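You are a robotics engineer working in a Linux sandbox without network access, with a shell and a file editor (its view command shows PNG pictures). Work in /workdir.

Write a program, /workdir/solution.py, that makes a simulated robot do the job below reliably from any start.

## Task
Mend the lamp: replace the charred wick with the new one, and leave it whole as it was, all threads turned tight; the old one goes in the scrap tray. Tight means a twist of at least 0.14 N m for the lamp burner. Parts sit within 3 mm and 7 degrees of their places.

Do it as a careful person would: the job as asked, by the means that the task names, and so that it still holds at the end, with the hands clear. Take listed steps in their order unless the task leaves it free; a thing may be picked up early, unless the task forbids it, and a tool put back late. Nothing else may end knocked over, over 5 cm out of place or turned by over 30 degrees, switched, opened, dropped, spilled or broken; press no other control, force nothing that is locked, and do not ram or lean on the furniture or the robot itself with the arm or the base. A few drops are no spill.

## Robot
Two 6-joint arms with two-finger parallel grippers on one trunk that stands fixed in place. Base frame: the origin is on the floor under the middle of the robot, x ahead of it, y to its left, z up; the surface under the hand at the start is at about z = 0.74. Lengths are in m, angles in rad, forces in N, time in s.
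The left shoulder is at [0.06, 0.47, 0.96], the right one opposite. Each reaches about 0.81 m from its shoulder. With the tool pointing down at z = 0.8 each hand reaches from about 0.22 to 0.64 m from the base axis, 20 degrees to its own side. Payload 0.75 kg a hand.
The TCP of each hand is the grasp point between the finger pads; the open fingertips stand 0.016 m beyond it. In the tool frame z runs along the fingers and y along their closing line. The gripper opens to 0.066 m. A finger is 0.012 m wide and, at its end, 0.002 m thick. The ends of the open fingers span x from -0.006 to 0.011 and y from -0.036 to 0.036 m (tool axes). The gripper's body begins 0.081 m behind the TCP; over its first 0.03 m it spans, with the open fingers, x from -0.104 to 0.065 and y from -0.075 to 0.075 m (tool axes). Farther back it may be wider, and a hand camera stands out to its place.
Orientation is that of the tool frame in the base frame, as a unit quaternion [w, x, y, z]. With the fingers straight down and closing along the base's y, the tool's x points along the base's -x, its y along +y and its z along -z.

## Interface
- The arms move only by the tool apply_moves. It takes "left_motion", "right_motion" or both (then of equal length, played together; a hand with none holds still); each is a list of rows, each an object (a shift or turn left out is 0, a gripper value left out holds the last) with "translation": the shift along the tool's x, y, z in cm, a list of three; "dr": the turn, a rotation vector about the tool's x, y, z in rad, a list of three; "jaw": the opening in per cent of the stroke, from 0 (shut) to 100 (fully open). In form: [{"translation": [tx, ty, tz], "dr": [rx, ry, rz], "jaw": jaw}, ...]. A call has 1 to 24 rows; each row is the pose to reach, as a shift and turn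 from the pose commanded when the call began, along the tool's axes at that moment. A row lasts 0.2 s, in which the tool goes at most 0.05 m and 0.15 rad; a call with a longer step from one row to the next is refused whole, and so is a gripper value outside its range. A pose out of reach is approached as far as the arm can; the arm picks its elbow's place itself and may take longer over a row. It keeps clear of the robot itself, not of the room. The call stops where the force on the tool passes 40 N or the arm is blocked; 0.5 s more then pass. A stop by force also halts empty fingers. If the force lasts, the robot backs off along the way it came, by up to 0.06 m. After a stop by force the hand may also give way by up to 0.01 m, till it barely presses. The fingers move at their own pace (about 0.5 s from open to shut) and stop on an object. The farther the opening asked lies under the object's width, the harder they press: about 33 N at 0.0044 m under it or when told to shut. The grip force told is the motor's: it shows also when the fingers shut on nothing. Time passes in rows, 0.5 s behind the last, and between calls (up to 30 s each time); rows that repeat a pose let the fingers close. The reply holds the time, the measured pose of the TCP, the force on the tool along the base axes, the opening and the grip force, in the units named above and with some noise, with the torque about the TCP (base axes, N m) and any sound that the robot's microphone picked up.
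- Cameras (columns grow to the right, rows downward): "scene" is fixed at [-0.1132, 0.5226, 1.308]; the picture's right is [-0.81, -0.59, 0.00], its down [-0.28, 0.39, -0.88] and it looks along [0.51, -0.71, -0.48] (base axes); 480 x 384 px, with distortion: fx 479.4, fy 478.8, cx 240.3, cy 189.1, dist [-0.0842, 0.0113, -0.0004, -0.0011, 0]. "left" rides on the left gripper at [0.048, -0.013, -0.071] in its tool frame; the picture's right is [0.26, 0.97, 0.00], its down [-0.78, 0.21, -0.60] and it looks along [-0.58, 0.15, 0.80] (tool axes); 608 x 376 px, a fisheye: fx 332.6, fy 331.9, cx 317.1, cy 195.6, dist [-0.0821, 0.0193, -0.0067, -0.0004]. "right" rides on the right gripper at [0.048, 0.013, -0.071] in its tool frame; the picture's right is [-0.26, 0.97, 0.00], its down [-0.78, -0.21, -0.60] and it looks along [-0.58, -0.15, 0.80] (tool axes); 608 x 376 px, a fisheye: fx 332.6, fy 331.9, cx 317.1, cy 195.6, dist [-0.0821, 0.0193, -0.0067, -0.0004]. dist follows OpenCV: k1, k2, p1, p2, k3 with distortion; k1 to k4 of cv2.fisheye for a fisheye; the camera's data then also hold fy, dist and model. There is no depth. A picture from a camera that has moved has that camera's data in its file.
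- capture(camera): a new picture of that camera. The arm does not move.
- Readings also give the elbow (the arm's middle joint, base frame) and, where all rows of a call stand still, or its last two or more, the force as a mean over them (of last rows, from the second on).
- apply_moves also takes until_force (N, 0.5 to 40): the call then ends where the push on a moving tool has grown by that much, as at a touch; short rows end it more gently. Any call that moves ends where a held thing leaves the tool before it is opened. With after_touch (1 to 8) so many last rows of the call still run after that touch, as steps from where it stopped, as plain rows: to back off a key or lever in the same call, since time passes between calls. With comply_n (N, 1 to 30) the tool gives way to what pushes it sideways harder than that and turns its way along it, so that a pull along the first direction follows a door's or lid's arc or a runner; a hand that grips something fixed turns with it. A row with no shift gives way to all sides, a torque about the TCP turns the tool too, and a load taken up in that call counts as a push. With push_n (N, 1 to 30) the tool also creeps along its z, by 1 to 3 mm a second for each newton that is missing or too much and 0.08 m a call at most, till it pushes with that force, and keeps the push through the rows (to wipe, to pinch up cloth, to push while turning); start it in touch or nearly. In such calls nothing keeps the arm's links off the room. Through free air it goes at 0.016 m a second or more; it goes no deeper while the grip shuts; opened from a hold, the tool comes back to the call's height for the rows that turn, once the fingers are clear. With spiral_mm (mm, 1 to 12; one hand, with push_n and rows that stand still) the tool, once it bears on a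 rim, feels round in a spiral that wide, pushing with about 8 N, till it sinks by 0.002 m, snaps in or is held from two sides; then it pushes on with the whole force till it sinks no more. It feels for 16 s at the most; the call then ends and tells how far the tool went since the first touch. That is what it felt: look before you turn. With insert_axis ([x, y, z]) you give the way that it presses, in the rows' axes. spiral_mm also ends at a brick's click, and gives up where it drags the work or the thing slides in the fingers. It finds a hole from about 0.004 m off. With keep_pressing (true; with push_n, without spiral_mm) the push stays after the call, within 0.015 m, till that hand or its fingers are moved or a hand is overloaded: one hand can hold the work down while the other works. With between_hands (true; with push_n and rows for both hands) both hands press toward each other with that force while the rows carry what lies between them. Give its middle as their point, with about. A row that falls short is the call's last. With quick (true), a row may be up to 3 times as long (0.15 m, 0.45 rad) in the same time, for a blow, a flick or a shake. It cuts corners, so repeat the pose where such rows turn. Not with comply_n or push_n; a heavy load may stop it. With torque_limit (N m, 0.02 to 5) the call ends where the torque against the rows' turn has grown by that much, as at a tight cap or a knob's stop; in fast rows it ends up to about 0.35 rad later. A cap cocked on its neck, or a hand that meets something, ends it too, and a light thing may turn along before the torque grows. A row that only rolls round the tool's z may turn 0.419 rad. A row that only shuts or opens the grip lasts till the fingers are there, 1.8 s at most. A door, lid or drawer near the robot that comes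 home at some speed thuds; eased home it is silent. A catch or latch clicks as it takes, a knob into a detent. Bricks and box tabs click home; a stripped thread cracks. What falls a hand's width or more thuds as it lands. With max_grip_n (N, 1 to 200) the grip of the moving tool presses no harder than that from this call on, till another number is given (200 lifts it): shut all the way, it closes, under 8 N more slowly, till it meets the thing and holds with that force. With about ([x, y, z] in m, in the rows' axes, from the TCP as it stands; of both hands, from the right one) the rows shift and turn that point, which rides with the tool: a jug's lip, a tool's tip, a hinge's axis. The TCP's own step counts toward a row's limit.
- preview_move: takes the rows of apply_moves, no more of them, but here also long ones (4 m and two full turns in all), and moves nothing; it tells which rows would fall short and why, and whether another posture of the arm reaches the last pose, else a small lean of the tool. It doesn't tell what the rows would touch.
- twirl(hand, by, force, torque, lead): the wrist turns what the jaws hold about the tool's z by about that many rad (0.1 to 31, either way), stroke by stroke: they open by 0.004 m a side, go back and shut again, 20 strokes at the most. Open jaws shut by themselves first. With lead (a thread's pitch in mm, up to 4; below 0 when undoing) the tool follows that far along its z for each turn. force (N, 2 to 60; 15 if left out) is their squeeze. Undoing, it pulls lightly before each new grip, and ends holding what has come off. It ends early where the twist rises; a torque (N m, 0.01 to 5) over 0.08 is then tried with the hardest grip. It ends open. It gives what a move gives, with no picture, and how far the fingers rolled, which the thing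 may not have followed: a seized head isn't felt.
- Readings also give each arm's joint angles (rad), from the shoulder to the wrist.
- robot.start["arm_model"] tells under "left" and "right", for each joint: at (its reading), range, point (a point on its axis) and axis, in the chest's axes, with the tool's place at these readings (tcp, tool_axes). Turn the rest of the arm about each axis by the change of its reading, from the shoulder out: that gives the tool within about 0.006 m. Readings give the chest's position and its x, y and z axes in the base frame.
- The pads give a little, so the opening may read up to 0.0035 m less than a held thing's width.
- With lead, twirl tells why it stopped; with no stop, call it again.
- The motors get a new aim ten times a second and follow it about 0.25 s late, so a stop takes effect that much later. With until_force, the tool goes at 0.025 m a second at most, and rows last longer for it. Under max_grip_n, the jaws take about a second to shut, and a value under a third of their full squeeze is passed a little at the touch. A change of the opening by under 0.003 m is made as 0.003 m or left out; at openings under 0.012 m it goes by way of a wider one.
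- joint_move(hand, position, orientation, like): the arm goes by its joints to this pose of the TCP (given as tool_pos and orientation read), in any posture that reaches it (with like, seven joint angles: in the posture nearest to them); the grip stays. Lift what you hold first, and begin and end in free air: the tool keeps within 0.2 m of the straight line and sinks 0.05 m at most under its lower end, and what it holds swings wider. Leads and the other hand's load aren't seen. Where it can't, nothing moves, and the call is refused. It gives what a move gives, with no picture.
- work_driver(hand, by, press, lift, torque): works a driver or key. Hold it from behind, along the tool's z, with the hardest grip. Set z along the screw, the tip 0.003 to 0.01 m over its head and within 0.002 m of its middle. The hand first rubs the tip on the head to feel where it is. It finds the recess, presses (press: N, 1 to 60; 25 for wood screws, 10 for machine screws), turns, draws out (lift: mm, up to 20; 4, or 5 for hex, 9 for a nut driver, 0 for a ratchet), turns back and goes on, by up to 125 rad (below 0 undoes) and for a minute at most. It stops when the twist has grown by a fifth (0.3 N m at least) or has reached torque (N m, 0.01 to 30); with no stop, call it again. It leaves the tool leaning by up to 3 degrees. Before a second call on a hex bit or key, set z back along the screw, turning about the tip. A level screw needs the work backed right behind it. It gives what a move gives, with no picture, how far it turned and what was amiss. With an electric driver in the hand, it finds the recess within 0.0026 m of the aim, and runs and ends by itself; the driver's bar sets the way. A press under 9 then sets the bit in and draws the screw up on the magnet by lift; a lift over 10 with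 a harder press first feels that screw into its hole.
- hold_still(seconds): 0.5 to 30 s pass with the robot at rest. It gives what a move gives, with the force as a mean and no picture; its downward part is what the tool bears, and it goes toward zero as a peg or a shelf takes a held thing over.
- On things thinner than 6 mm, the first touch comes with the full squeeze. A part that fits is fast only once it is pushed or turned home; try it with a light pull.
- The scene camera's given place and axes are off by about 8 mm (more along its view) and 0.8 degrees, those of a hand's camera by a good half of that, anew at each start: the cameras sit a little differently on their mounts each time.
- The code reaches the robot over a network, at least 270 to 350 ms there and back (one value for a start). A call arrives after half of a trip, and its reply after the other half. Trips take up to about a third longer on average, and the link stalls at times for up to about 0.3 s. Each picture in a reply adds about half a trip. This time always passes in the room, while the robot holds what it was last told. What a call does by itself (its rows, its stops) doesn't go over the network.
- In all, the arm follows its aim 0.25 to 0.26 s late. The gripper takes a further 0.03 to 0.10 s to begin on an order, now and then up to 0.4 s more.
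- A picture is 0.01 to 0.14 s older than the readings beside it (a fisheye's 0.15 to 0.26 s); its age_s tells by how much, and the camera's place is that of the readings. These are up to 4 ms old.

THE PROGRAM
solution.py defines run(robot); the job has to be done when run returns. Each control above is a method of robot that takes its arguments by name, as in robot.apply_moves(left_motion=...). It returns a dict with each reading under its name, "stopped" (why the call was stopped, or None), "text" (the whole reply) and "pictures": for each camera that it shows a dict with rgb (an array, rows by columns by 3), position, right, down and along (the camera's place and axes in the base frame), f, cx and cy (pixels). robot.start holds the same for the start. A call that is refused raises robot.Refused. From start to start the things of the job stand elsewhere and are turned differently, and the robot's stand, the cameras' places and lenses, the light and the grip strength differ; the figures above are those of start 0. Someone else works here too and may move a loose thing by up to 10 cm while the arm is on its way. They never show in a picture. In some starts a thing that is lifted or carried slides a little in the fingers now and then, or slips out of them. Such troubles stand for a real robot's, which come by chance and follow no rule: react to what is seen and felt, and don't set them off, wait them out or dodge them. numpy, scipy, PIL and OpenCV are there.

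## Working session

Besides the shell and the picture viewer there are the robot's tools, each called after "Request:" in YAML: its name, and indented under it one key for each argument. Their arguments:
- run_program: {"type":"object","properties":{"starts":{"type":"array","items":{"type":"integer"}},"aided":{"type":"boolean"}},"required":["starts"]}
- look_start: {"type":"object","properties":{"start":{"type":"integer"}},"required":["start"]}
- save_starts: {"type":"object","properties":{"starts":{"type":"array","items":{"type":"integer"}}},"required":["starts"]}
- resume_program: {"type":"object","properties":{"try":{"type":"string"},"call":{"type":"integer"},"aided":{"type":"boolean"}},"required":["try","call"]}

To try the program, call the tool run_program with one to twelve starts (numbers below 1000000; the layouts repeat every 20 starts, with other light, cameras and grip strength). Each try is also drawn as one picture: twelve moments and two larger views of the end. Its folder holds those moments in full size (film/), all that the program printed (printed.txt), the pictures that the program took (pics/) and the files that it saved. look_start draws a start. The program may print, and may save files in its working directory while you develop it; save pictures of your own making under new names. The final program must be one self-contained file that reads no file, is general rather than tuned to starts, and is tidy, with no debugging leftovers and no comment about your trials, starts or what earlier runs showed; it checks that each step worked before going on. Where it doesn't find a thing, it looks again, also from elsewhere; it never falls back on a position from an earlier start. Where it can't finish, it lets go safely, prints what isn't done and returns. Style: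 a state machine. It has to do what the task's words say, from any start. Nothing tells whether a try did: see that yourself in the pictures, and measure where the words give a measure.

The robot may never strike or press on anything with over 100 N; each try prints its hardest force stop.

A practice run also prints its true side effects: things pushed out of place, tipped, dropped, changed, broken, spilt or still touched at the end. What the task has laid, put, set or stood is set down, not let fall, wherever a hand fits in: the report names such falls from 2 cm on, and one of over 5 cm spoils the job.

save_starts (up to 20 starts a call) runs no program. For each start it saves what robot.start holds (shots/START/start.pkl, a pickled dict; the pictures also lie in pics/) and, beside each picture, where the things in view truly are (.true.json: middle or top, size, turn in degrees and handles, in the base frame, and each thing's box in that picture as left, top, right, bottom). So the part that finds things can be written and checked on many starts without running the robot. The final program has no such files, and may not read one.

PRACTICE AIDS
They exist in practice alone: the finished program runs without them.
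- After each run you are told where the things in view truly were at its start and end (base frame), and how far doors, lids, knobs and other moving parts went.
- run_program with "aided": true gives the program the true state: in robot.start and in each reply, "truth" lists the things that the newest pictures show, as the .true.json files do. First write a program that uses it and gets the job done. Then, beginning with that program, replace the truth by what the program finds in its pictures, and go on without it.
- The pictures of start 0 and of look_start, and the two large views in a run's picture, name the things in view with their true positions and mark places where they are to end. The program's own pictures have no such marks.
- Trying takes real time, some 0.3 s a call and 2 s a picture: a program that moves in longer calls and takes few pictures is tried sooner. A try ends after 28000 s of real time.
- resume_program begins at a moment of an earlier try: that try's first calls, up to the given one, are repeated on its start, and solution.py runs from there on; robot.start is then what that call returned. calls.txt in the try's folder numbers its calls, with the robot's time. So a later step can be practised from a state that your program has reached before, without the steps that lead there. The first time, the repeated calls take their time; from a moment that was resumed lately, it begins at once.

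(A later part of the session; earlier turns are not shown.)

View /workdir/view/scene0.png

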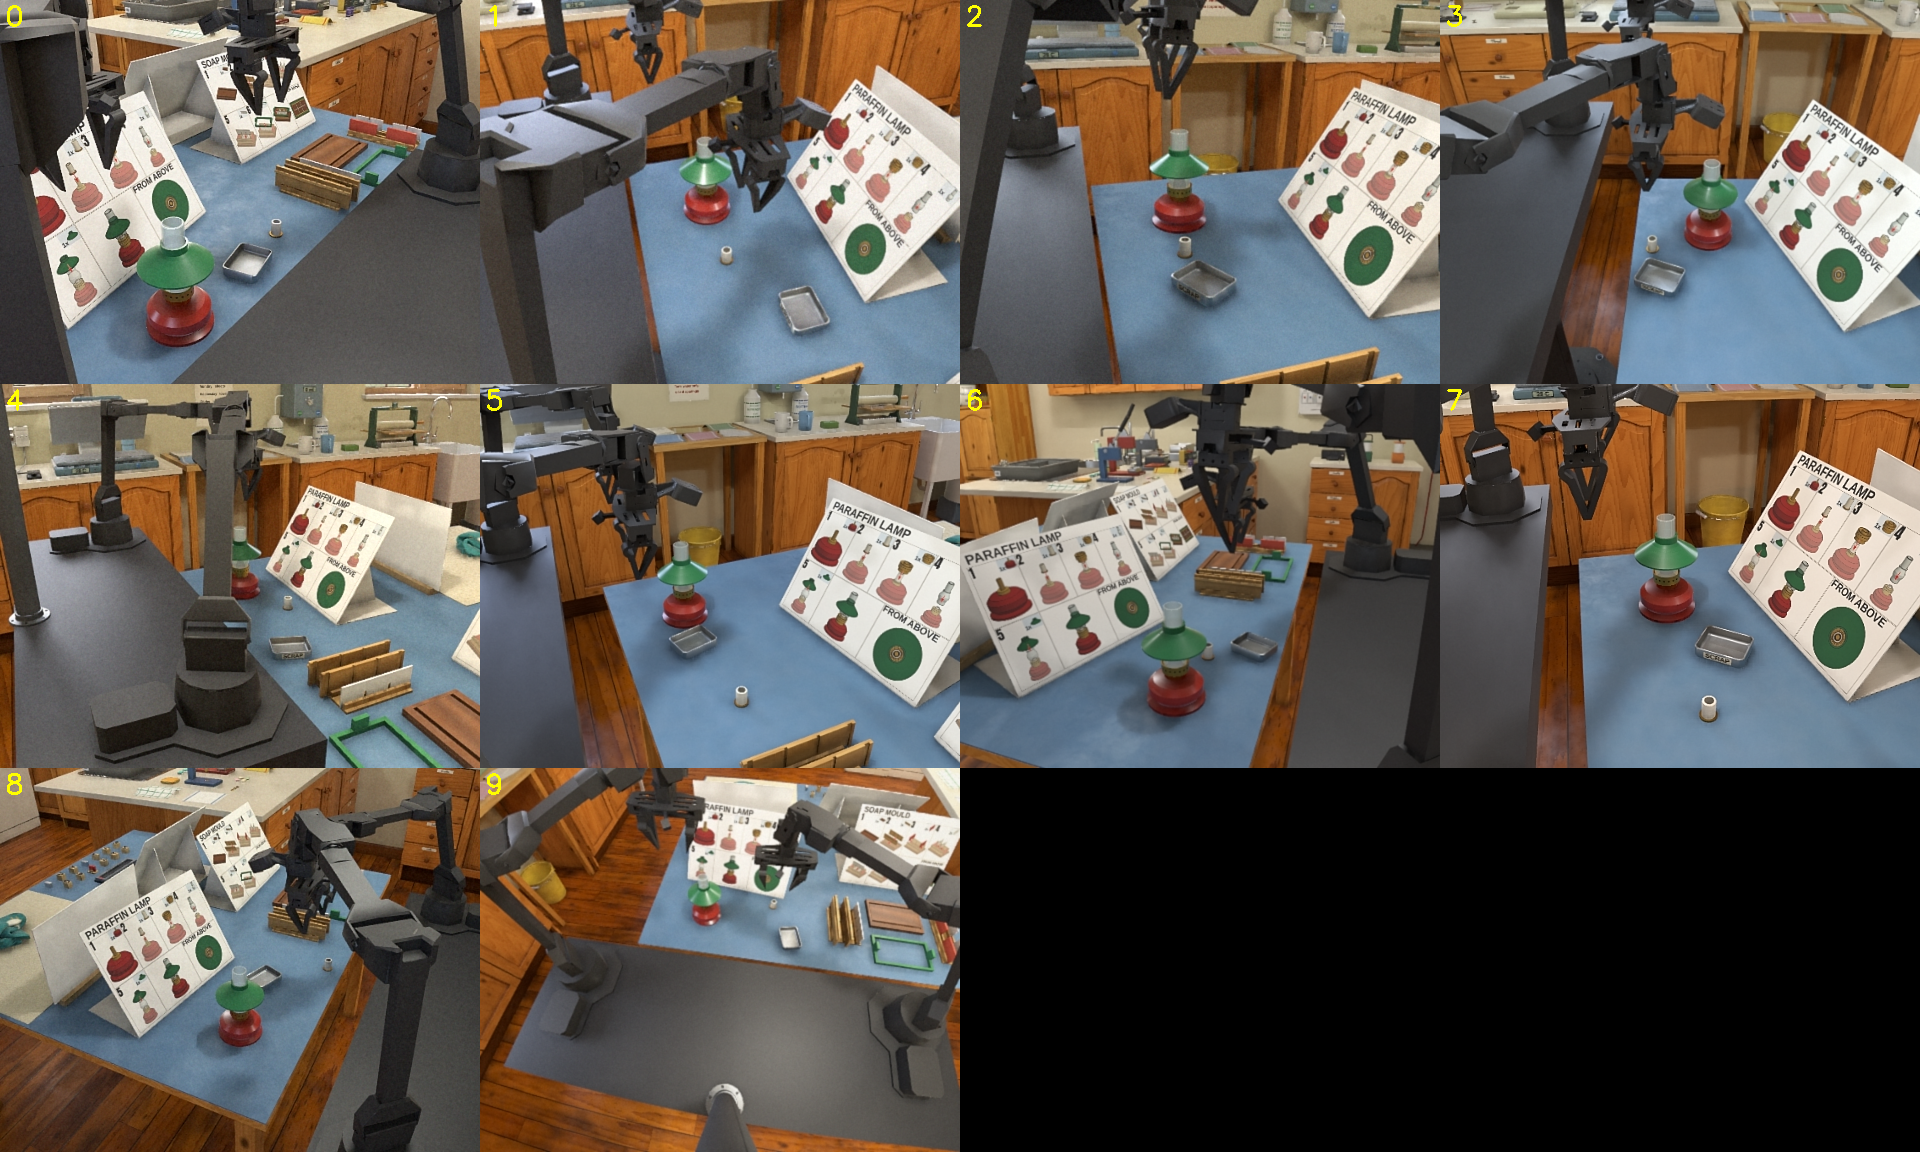

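View /workdir/view/scene10.png

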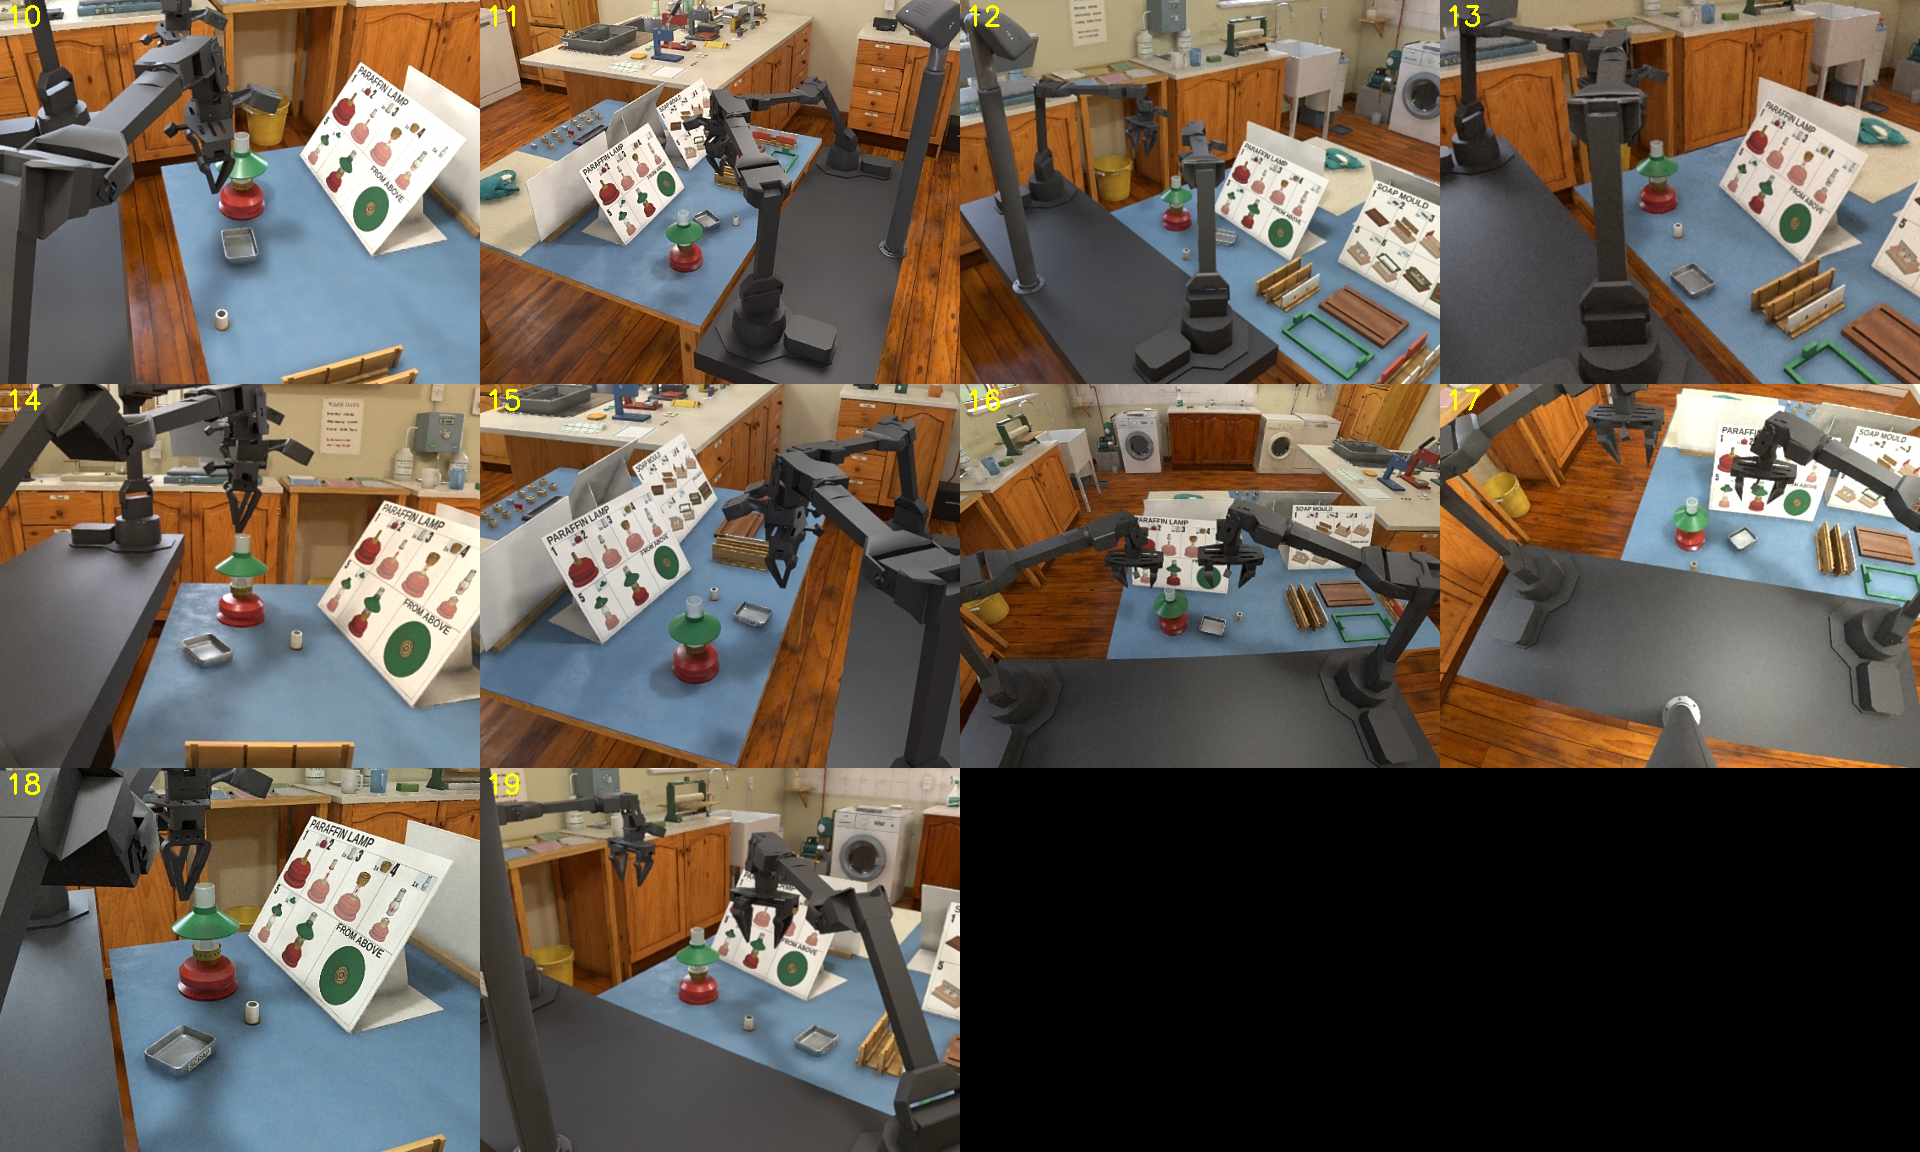

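```bash
cd /workdir; cat > dev/m2.py <<'E'
import pickle,numpy as np,cv2
def P(s,c): return pickle.load(open(f'shots/{s}/start.pkl','rb'))['pictures'][c]['rgb'][:,:,::-1].copy()
ims=[]
for s,c in [(3,'left'),(3,'right'),(13,'left'),(13,'right'),(16,'left'),(18,'right'),(14,'right'),(5,'left'),(15,'left')]:
    im=P(s,c); cv2.putText(im,f'{s}{c}',(5,25),0,0.9,(0,255,255),2); ims.append(im)
cv2.imwrite('view/a.png',np.vstack([np.hstack(ims[i*3:i*3+3]) for i in range(3)]))
a=P(18,'scene')[30:330,130:480]
cv2.imwrite('view/b.png',cv2.resize(a,None,fx=4,fy=4,interpolation=cv2.INTER_CUBIC))
E
python3 dev/m2.py
```

```text
(no output)
```

View /workdir/view/a.png

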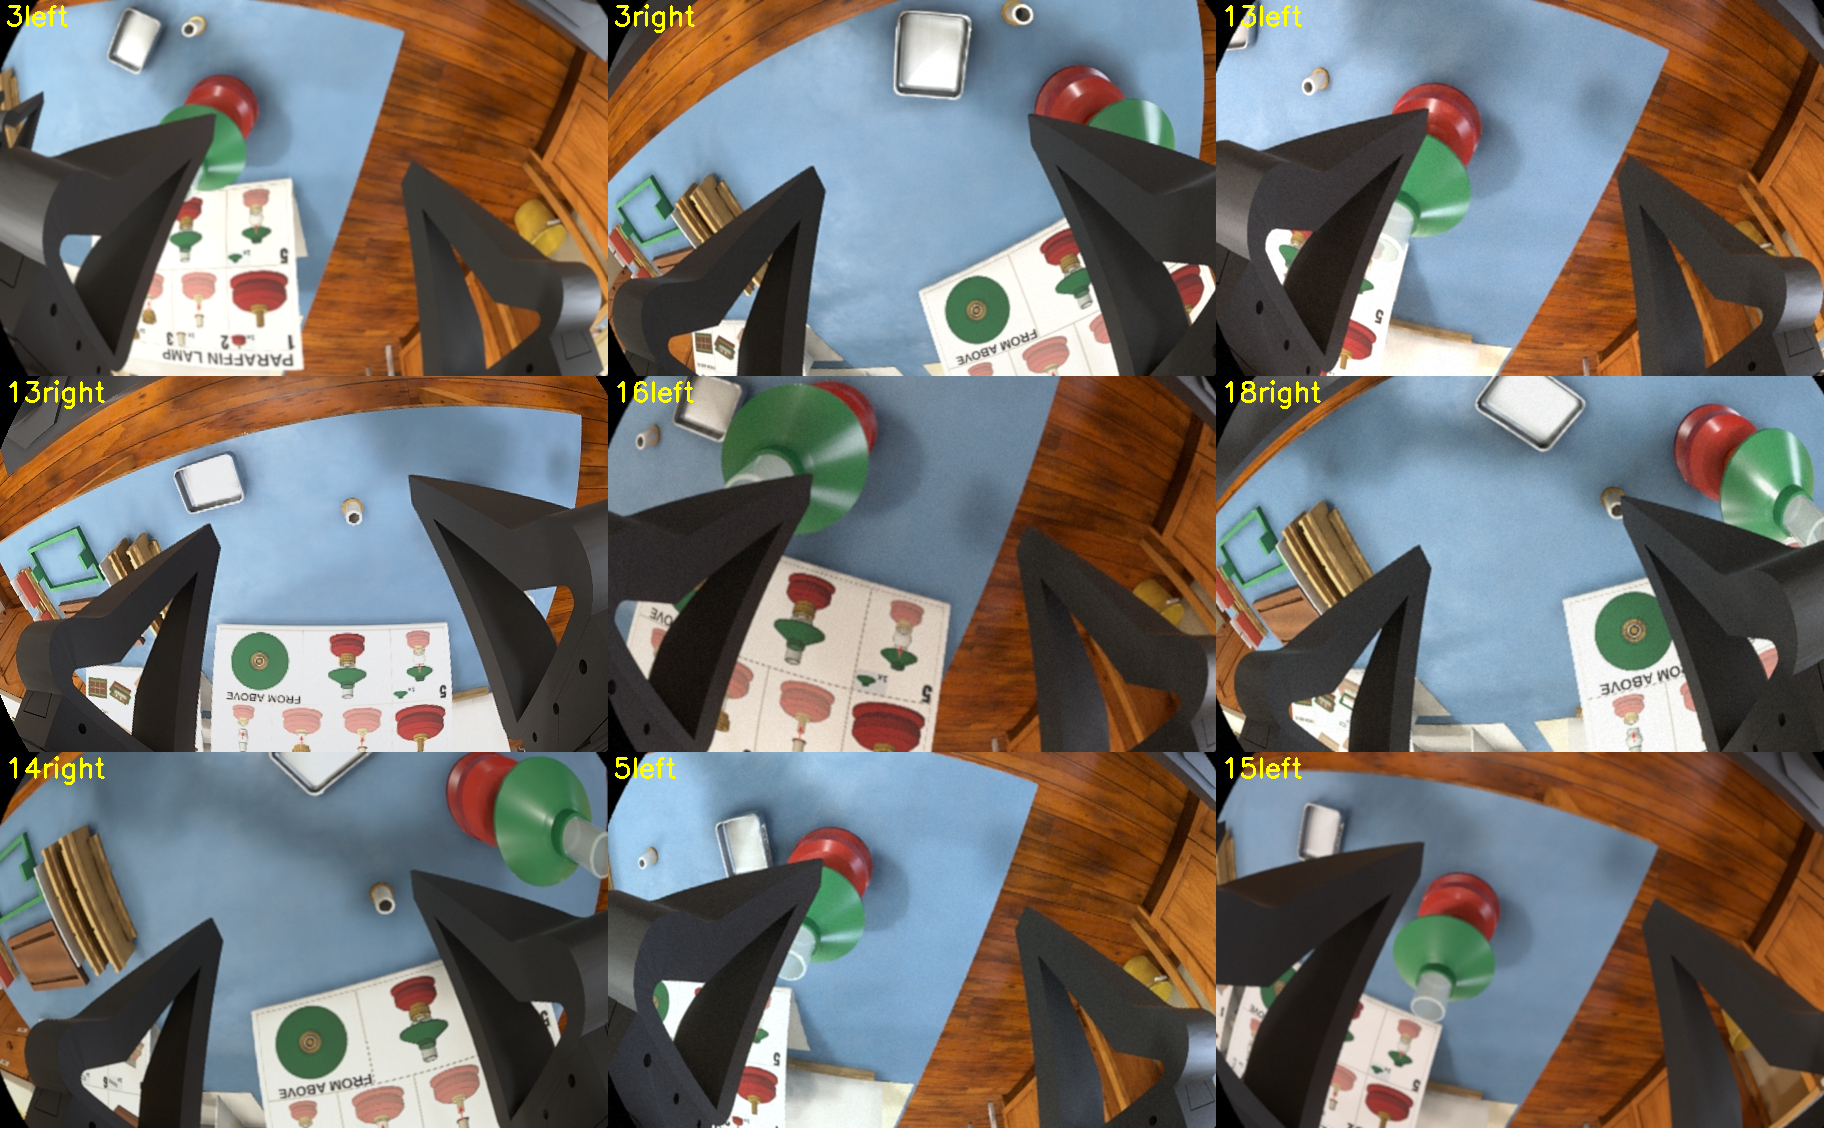

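View /workdir/view/b.png

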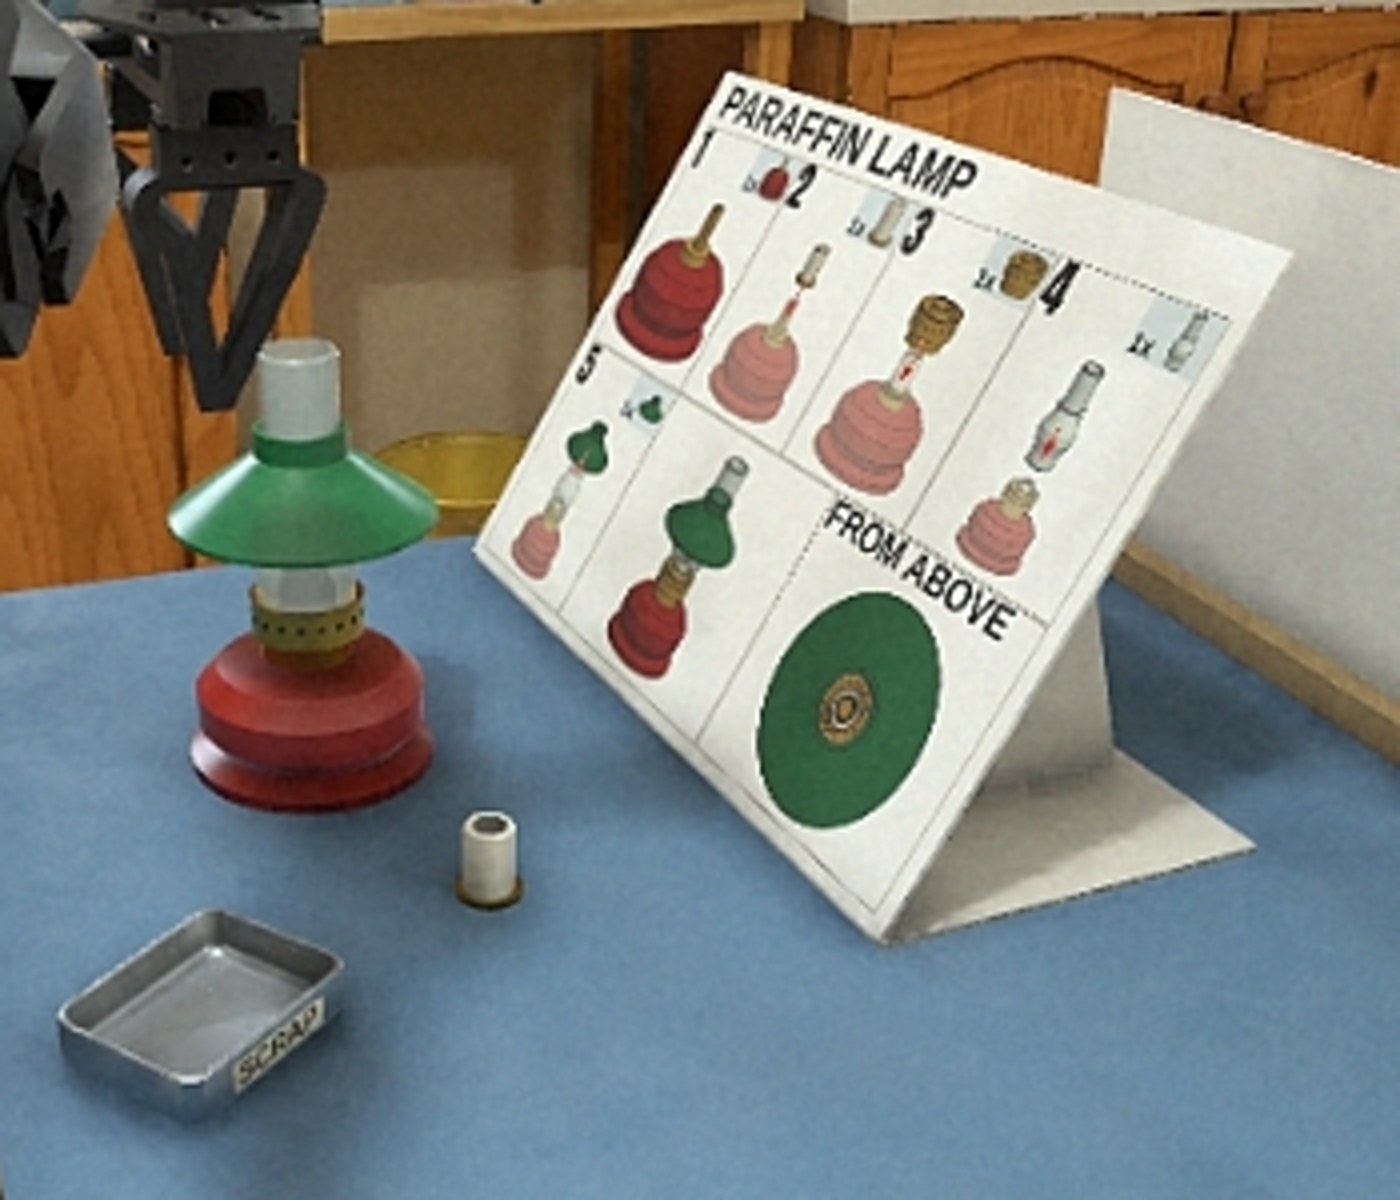

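```bash
cd /workdir; cat > dev/lib.py <<'E'
import numpy as np, pickle, cv2
from scipy.spatial.transform import Rotation as Rot
np.set_printoptions(precision=4, suppress=True, linewidth=160)
def q2R(q): return Rot.from_quat([q[1],q[2],q[3],q[0]]).as_matrix()
def R2q(R):
    q=Rot.from_matrix(R).as_quat(); return [q[3],q[0],q[1],q[2]]
def rv(R): return Rot.from_matrix(R).as_rotvec()
def Rv(v): return Rot.from_rotvec(v).as_matrix()
DOWN=np.diag([-1.,1,-1])
def down(yaw=0.,pitch=0.): return Rv([0,0,yaw])@Rv([0,-pitch,0])@DOWN
class Bot:
    def __init__(s,robot):
        s.r=robot; s.last=dict(robot.start); s.log=[]; s.truth={}
        s.note('start',robot.start)
    def note(s,tag,rep):
        s.last.update(rep)
        for t in rep.get('truth',[]) if isinstance(rep.get('truth',[]),list) else rep['truth']['things']: s.truth[t['name']]=t
        s.log.append((tag,rep)); return rep
    def pose(s,h): return np.array(s.last[h+'_tool_pos'],float), q2R(s.last[h+'_orientation'])
    def show(s,h,tag=''):
        L=s.last; p,R=s.pose(h)
        print(f"{tag:12s} t={L['time_s']:.1f} {h[0]} p={p} z={R[:,2]} yaw={np.degrees(np.arctan2(-R[1,0],-R[0,0])):.1f} F={L[h+'_force']} T={L[h+'_torque']} w={L[h+'_gripper_width']} g={L[h+'_finger_force']} stop={L.get('stopped')}")
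    def rel(s,h,dp,dR=None,jaw=None,step=0.03,astep=0.12,n=None,hold=0,tag='rel',**kw):
        p,R=s.pose(h); t=R.T@np.array(dp,float); w=np.zeros(3) if dR is None else R.T@np.array(dR,float)
        n=n or max(1,int(np.ceil(max(np.linalg.norm(t)/step,np.linalg.norm(w)/astep))))
        if n+hold>24:
            s.rel(h,np.array(dp)/2,None if dR is None else np.array(dR)/2,jaw,step,astep,None,0,tag,**kw)
            return s.rel(h,np.array(dp)/2,None if dR is None else np.array(dR)/2,jaw,step,astep,None,hold,tag,**kw)
        rows=[]
        for i in list(range(1,n+1))+[n]*hold:
            r={'translation':list(t*100*i/n),'dr':list(w*i/n)}
            if jaw is not None: r['jaw']=jaw
            rows.append(r)
        rep=s.note(tag,s.r.apply_moves(**{h+'_motion':rows},**kw)); s.show(h,tag); return rep
    def go(s,h,p1=None,R1=None,**kw):
        p,R=s.pose(h)
        return s.rel(h,np.zeros(3) if p1 is None else np.array(p1)-p,None if R1 is None else rv(R1@R.T),**kw)
    def jaw(s,h,j,**kw):
        rep=s.note('jaw',s.r.apply_moves(**{h+'_motion':[{'jaw':j}]},**kw)); s.show(h,'jaw'); return rep
    def cap(s,c,tag='cap'): return s.note(tag,s.r.capture(camera=c))
    def save(s,name='log.pkl'): pickle.dump(s.log,open(name,'wb'))
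E
cat > dev/e1.py <<'E'
def run(robot):
    b=Bot(robot)
    print(type(robot.start['truth']), [x for x in dir(robot) if not x.startswith('_')])
    L=np.array(b.truth['paraffin lamp foot']['centre'])
    r=b.go('right',[0.3,-0.2,1.05],down())
    print(r['text']); print(r.keys(), r['pictures'].keys())
    r=b.go('left',[L[0]-0.06,L[1],1.02],down())
    print(r['text']); print(r.keys(), r['pictures'].keys())
    r=b.cap('left'); print(r['text']); print(r.keys())
    for i in range(3):
        b.go('left',[L[0]-0.06,L[1],1.02],down())
    b.cap('left')
    b.go('left',[L[0],L[1],0.99],down()); b.go('left',[L[0],L[1],0.99],down())
    b.cap('left')
    # side view with right
    R=down(np.radians(75),np.radians(40))
    b.go('right',[L[0]-0.04,L[1]-0.14,0.90],R);b.go('right',[L[0]-0.04,L[1]-0.14,0.90],R)
    b.cap('right'); b.cap('scene')
    for d in [0.001]*8+[-0.001]*12:
        b.rel('left',[d,0,0])
    b.save()
E
cat dev/lib.py dev/e1.py > solution.py
```

```text
(no output)
```

Request:
run_program:
  starts: [7]
  aided: true

```text
start 7: the program ran to its end; ended at 37 s after 34 calls; force stops 0; side effects: none; picture: runs/002_start7/film.png
truly, at the start (base frame, m): new wick middle [0.422, -0.172, 0.756], turned -174.0 degrees; lamp chimney middle [0.41, 0.12, 0.872], turned -90.0 degrees; lamp shade middle [0.41, 0.12, 0.88], turned -90.0 degrees; lamp burner middle [0.41, 0.12, 0.81], turned -90.0 degrees; lamp scrap top [0.485, -0.034, 0.744], turned -35.0 degrees; paraffin lamp foot middle [0.41, 0.12, 0.786], turned -90.0 degrees; scrap tray middle [0.485, -0.034, 0.751], turned -35.0 degrees; mould side middle [0.44, -0.369, 0.773], turned 180.0 degrees
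truly, at the end (base frame, m): new wick middle [0.422, -0.172, 0.756], turned -174.0 degrees; lamp chimney middle [0.41, 0.12, 0.872], turned -90.0 degrees; lamp shade middle [0.41, 0.12, 0.88], turned -90.0 degrees; lamp burner middle [0.41, 0.12, 0.81], turned -90.0 degrees; charred wick middle [0.41, 0.12, 0.818], turned -90.0 degrees; lamp scrap top [0.485, -0.034, 0.744], turned -35.0 degrees; paraffin lamp foot middle [0.41, 0.12, 0.786], turned -90.0 degrees; scrap tray middle [0.485, -0.034, 0.751], turned -35.0 degrees; leaflet middle [0.698, 0.031, 0.873], turned -80.0 degrees; mould side middle [0.44, -0.369, 0.773], turned 180.0 degrees
one
rel          t=19.9 l p=[0.414  0.118  0.9881] z=[-0.006  0.002 -1.   ] yaw=0.1 F=[-9.3, 9.0, -3.0] T=[-0.01, -0.11, 0.1] w=0.066 g=0.0 stop=None
rel          t=20.9 l p=[0.4147 0.1176 0.9875] z=[-0.006  0.002 -1.   ] yaw=0.1 F=[-10.0, 9.4, -3.4] T=[-0.06, -0.1, 0.09] w=0.066 g=0.0 stop=None
rel          t=22.0 l p=[0.4156 0.1174 0.9868] z=[-0.006  0.002 -1.   ] yaw=0.1 F=[-9.3, 7.7, -2.7] T=[0.0, -0.11, 0.09] w=0.066 g=0.0 stop=None
rel          t=23.0 l p=[0.4171 0.1175 0.9868] z=[-0.006  0.002 -1.   ] yaw=0.1 F=[-10.3, 8.8, -3.3] T=[-0.01, -0.13, 0.1] w=0.066 g=0.1 stop=None
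rel          t=24.1 l p=[0.418  0.1174 0.9875] z=[-0.006  0.002 -1.   ] yaw=0.1 F=[-10.1, 9.3, -4.0] T=[-0.05, -0.16, 0.11] w=0.066 g=0.0 stop=None
rel          t=25.1 l p=[0.4181 0.1174 0.9876] z=[-0.006 -0.    -1.   ] yaw=0.1 F=[-9.1, 7.5, -2.3] T=[-0.04, -0.12, 0.07] w=0.066 g=0.0 stop=None
rel          t=26.2 l p=[0.4182 0.1173 0.9876] z=[-0.006 -0.    -1.   ] yaw=0.1 F=[-2.7, 4.4, -1.1] T=[0.12, 0.04, 0.07] w=0.066 g=0.1 stop=None
rel          t=27.2 l p=[0.4187 0.117  0.9866] z=[-0.004 -0.    -1.   ] yaw=0.1 F=[4.7, -5.9, 3.0] T=[0.15, 0.04, 0.08] w=0.066 g=0.0 stop=None
rel          t=28.3 l p=[0.4178 0.1178 0.984 ] z=[-0.006  0.004 -1.   ] yaw=0.1 F=[6.1, -5.7, 2.4] T=[0.08, 0.03, 0.06] w=0.066 g=0.0 stop=None
rel          t=29.4 l p=[0.4176 0.1181 0.9833] z=[-0.008  0.006 -1.   ] yaw=0.1 F=[8.2, -6.7, 2.3] T=[0.1, 0.04, 0.05] w=0.066 g=0.1 stop=None
rel          t=30.4 l p=[0.4169 0.1185 0.9818] z=[-0.01    0.008  -0.9999] yaw=0.1 F=[9.0, -8.2, 2.4] T=[0.12, 0.05, -0.05] w=0.066 g=0.2 stop=None
rel          t=31.5 l p=[0.4166 0.119  0.9802] z=[-0.012   0.008  -0.9999] yaw=0.1 F=[10.0, -9.0, 3.1] T=[0.13, 0.06, -0.05] w=0.066 g=0.0 stop=None
rel          t=32.5 l p=[0.4165 0.119  0.9803] z=[-0.012   0.008  -0.9999] yaw=0.1 F=[9.2, -8.0, 1.7] T=[0.09, 0.0, -0.09] w=0.066 g=0.0 stop=None
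rel          t=33.6 l p=[0.4159 0.1195 0.9794] z=[-0.014   0.01   -0.9999] yaw=0.1 F=[11.3, -9.3, 2.2] T=[0.1, 0.06, -0.11] w=0.066 g=0.0 stop=None
rel          t=34.6 l p=[0.414  0.1193 0.9788] z=[-0.014   0.01   -0.9999] yaw=0.1 F=[11.4, -10.7, 1.4] T=[0.11, 0.1, -0.06] w=0.066 g=0.1 stop=None
rel          t=35.7 l p=[0.413  0.1187 0.9786] z=[-0.016   0.01   -0.9998] yaw=0.1 F=[10.9, -10.2, 2.0] T=[0.17, 0.03, -0.11] w=0.066 g=0.0 stop=None
rel          t=36.7 l p=[0.4122 0.1193 0.9788] z=[-0.016   0.01   -0.9998] yaw=0.2 F=[11.1, -9.9, 2.5] T=[0.11, 0.04, -0.11] w=0.066 g=0.1 stop=None
```

```bash
cd /workdir; ls runs/002_start7 runs/002_start7/pics | head -40; head -70 runs/002_start7/printed.txt | cut -c1-330; head -5 runs/002_start7/calls.txt | cut -c1-200
```

```text
runs/002_start7:
calls.txt
film
film.png
log.pkl
pics
printed.txt
solution.py

runs/002_start7/pics:
000_left.json
000_left.png
000_right.json
000_right.png
000_scene.json
000_scene.png
003_left.json
003_left.png
008_left.json
008_left.png
011_left.json
011_left.png
015_right.json
015_right.png
016_scene.json
016_scene.png
<class 'list'> ['Refused', 'start']
rel          t=1.5 r p=[ 0.2987 -0.1987  1.0482] z=[-0.004  0.    -1.   ] yaw=-0.1 F=[4.2, 7.2, 2.3] T=[-0.06, 0.07, -0.11] w=0.066 g=0.1 stop=None
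time_s: 1.5
left_tool_pos: [0.3064, 0.1776, 1.0638]
left_orientation: [-0.006, 0.001, 1.0, 0.006]
left_force: [2.6, -2.9, 2.2]
left_torque: [0.09, 0.02, 0.07]
left_gripper_width: 0.066
left_finger_force: 0.0
left_joint angles: [0.869, 0.089, 0.0, 1.449, 0.002, 1.621, 0.867]
left_elbow: [0.1149, 0.4039, 1.2541]
right_tool_pos: [0.2987, -0.1987, 1.0482]
right_orientation: [-0.002, 0.001, 1.0, 0.0]
right_force: [4.2, 7.2, 2.3]
right_torque: [-0.06, 0.07, -0.11]
right_gripper_width: 0.066
right_finger_force: 0.1
right_joint angles: [0.846, 0.009, 0.0, 1.6, 0.003, 1.536, 0.848]
right_elbow: [0.1011, -0.423, 1.2591]
right joints allow a turn about the tool's z of: [2.094, -3.84]
chest position: [0.0001, 0.0, 0.9602]
chest axes: [[1.0, 0.0, 0.0], [0.0, 1.0, 0.0], [0.0, 0.0, 1.0]]
dict_keys(['stopped', 'text', 'time_s', 'left_tool_pos', 'left_orientation', 'left_force', 'left_torque', 'left_gripper_width', 'left_finger_force', 'left_joint angles', 'left_elbow', 'right_tool_pos', 'right_orientation', 'right_force', 'right_torque', 'right_gripper_width', 'right_finger_force', 'right_joint angles', 'right_el
rel          t=3.0 l p=[0.3485 0.1247 1.0202] z=[-0.008   0.01   -0.9999] yaw=0.0 F=[-6.4, 8.6, -2.8] T=[0.03, 0.1, -0.12] w=0.066 g=0.1 stop=None
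time_s: 3.0
left_tool_pos: [0.3485, 0.1247, 1.0202]
left_orientation: [-0.004, 0.0, 1.0, 0.005]
left_force: [-6.4, 8.6, -2.8]
left_torque: [0.03, 0.1, -0.12]
left_gripper_width: 0.066
left_finger_force: 0.1
left_joint angles: [0.874, 0.326, 0.0, 1.262, 0.0, 1.567, 0.874]
left_elbow: [0.1581, 0.353, 1.2249]
right_tool_pos: [0.2982, -0.1993, 1.048]
right_orientation: [-0.002, 0.0, 1.0, 0.0]
right_force: [5.8, 7.2, 2.5]
right_torque: [-0.12, 0.04, -0.13]
right_gripper_width: 0.066
right_finger_force: 0.1
right_joint angles: [0.846, 0.007, 0.0, 1.604, 0.003, 1.534, 0.845]
right_elbow: [0.101, -0.4241, 1.2598]
left joints allow a turn about the tool's z of: [3.84, -2.094]
chest position: [0.0001, 0.0, 0.9602]
chest axes: [[1.0, 0.0, 0.0], [0.0, 1.0, 0.0], [0.0, 0.0, 1.0]]
dict_keys(['stopped', 'text', 'time_s', 'left_tool_pos', 'left_orientation', 'left_force', 'left_torque', 'left_gripper_width', 'left_finger_force', 'left_joint angles', 'left_elbow', 'right_tool_pos', 'right_orientation', 'right_force', 'right_torque', 'right_gripper_width', 'right_finger_force', 'right_joint angles', 'right_el
taken
dict_keys(['stopped', 'text', 'taken', 'truth', 'pictures'])
rel          t=4.5 l p=[0.3518 0.1198 1.0208] z=[ 0.002 -0.004 -1.   ] yaw=0.0 F=[-4.5, 7.4, -2.3] T=[0.11, -0.01, -0.1] w=0.066 g=0.1 stop=None
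rel          t=5.6 l p=[0.3497 0.1177 1.0206] z=[ 0.004 -0.002 -1.   ] yaw=-0.1 F=[-5.1, 7.4, -2.4] T=[-0.1, -0.02, -0.1] w=0.066 g=0.1 stop=None
rel          t=6.6 l p=[0.3498 0.1176 1.0206] z=[ 0.004 -0.002 -1.   ] yaw=-0.1 F=[1.2, -1.7, 1.6] T=[0.04, 0.1, -0.02] w=0.066 g=0.1 stop=None
rel          t=8.6 l p=[0.4064 0.1224 0.9906] z=[-0.     0.002 -1.   ] yaw=0.3 F=[-7.7, 7.8, -3.7] T=[-0.04, -0.14, 0.1] w=0.066 g=0.0 stop=None
rel          t=9.6 l p=[0.4094 0.1187 0.9893] z=[-0.004  0.002 -1.   ] yaw=0.1 F=[-8.8, 8.6, -3.6] T=[0.02, -0.1, 0.11] w=0.066 g=0.0 stop=None
rel          t=13.6 r p=[ 0.3661 -0.0207  0.9026] z=[ 0.1626  0.6188 -0.7685] yaw=75.1 F=[-5.2, -5.3, 1.2] T=[-0.08, 0.14, 0.01] w=0.066 g=0.1 stop=None
rel          t=14.7 r p=[ 0.3705 -0.0192  0.9005] z=[ 0.1637  0.6205 -0.7669] yaw=74.9 F=[-6.0, -5.5, 2.3] T=[-0.05, 0.06, -0.02] w=0.066 g=0.0 stop=None
rel          t=16.7 l p=[0.4112 0.1181 0.9897] z=[-0.004 -0.    -1.   ] yaw=0.1 F=[-9.9, 8.2, -4.4] T=[-0.04, -0.12, 0.08] w=0.066 g=0.1 stop=None
rel          t=17.8 l p=[0.412  0.1182 0.9881] z=[-0.006  0.002 -1.   ] yaw=0.1 F=[-8.6, 7.6, -3.3] T=[0.04, -0.05, 0.15] w=0.066 g=0.1 stop=None
rel          t=18.8 l p=[0.413  0.1175 0.9879] z=[-0.006  0.002 -1.   ] yaw=0.1 F=[-9.9, 9.8, -3.7] T=[-0.02, -0.13, 0.08] w=0.066 g=0.1 stop=None
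rel          t=19.9 l p=[0.414  0.118  0.9881] z=[-0.006  0.002 -1.   ] yaw=0.1 F=[-9.3, 9.0, -3.0] T=[-0.01, -0.11, 0.1] w=0.066 g=0.0 stop=None
rel          t=20.9 l p=[0.4147 0.1176 0.9875] z=[-0.006  0.002 -1.   ] yaw=0.1 F=[-10.0, 9.4, -3.4] T=[-0.06, -0.1, 0.09] w=0.066 g=0.0 stop=None
rel          t=22.0 l p=[0.4156 0.1174 0.9868] z=[-0.006  0.002 -1.   ] yaw=0.1 F=[-9.3, 7.7, -2.7] T=[0.0, -0.11, 0.09] w=0.066 g=0.0 stop=None
rel          t=23.0 l p=[0.4171 0.1175 0.9868] z=[-0.006  0.002 -1.   ] yaw=0.1 F=[-10.3, 8.8, -3.3] T=[-0.01, -0.13, 0.1] w=0.066 g=0.1 stop=None
rel          t=24.1 l p=[0.418  0.1174 0.9875] z=[-0.006  0.002 -1.   ] yaw=0.1 F=[-10.1, 9.3, -4.0] T=[-0.05, -0.16, 0.11] w=0.066 g=0.0 stop=None
rel          t=25.1 l p=[0.4181 0.1174 0.9876] z=[-0.006 -0.    -1.   ] yaw=0.1 F=[-9.1, 7.5, -2.3] T=[-0.04, -0.12, 0.07] w=0.066 g=0.0 stop=None
rel          t=26.2 l p=[0.4182 0.1173 0.9876] z=[-0.006 -0.    -1.   ] yaw=0.1 F=[-2.7, 4.4, -1.1] T=[0.12, 0.04, 0.07] w=0.066 g=0.1 stop=None
rel          t=27.2 l p=[0.4187 0.117  0.9866] z=[-0.004 -0.    -1.   ] yaw=0.1 F=[4.7, -5.9, 3.0] T=[0.15, 0.04, 0.08] w=0.066 g=0.0 stop=None
rel          t=28.3 l p=[0.4178 0.1178 0.984 ] z=[-0.006  0.004 -1.   ] yaw=0.1 F=[6.1, -5.7, 2.4] T=[0.08, 0.03, 0.06] w=0.066 g=0.0 stop=None
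rel          t=29.4 l p=[0.4176 0.1181 0.9833] z=[-0.008  0.006 -1.   ] yaw=0.1 F=[8.2, -6.7, 2.3] T=[0.1, 0.04, 0.05] w=0.066 g=0.1 stop=None
rel          t=30.4 l p=[0.4169 0.1185 0.9818] z=[-0.01    0.008  -0.9999] yaw=0.1 F=[9.0, -8.2, 2.4] T=[0.12, 0.05, -0.05] w=0.066 g=0.2 stop=None
rel          t=31.5 l p=[0.4166 0.119  0.9802] z=[-0.012   0.008  -0.9999] yaw=0.1 F=[10.0, -9.0, 3.1] T=[0.13, 0.06, -0.05] w=0.066 g=0.0 stop=None
rel          t=32.5 l p=[0.4165 0.119  0.9803] z=[-0.012   0.008  -0.9999] yaw=0.1 F=[9.2, -8.0, 1.7] T=[0.09, 0.0, -0.09] w=0.066 g=0.0 stop=None
1 1.5 s apply_moves
2 3.0 s apply_moves
3 3.3 s capture
4 4.5 s apply_moves
5 5.6 s apply_moves
```

```bash
cd /workdir; cat > dev/mk.py <<'E'
import sys,cv2,numpy as np,os
# mk.py out cols scale files...
out,cols,sc=sys.argv[1],int(sys.argv[2]),float(sys.argv[3]); fs=sys.argv[4:]
ims=[]
for f in fs:
    im=cv2.imread(f); c=np.zeros((384,608,3),np.uint8); c[:im.shape[0],:im.shape[1]]=im[:384,:608]
    c=cv2.resize(c,None,fx=sc,fy=sc,interpolation=cv2.INTER_CUBIC if sc>1 else cv2.INTER_AREA)
    cv2.putText(c,os.path.basename(f)[:-4],(5,18),0,0.6,(0,255,255),2); ims.append(c)
while len(ims)%cols: ims.append(np.zeros_like(ims[0]))
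cv2.imwrite(out,np.vstack([np.hstack(ims[i:i+cols]) for i in range(0,len(ims),cols)]))
E
P=runs/002_start7/pics; python3 dev/mk.py view/a.png 2 1.5 $P/008_left.png $P/011_left.png $P/015_right.png $P/016_scene.png
```

```text
(no output)
```

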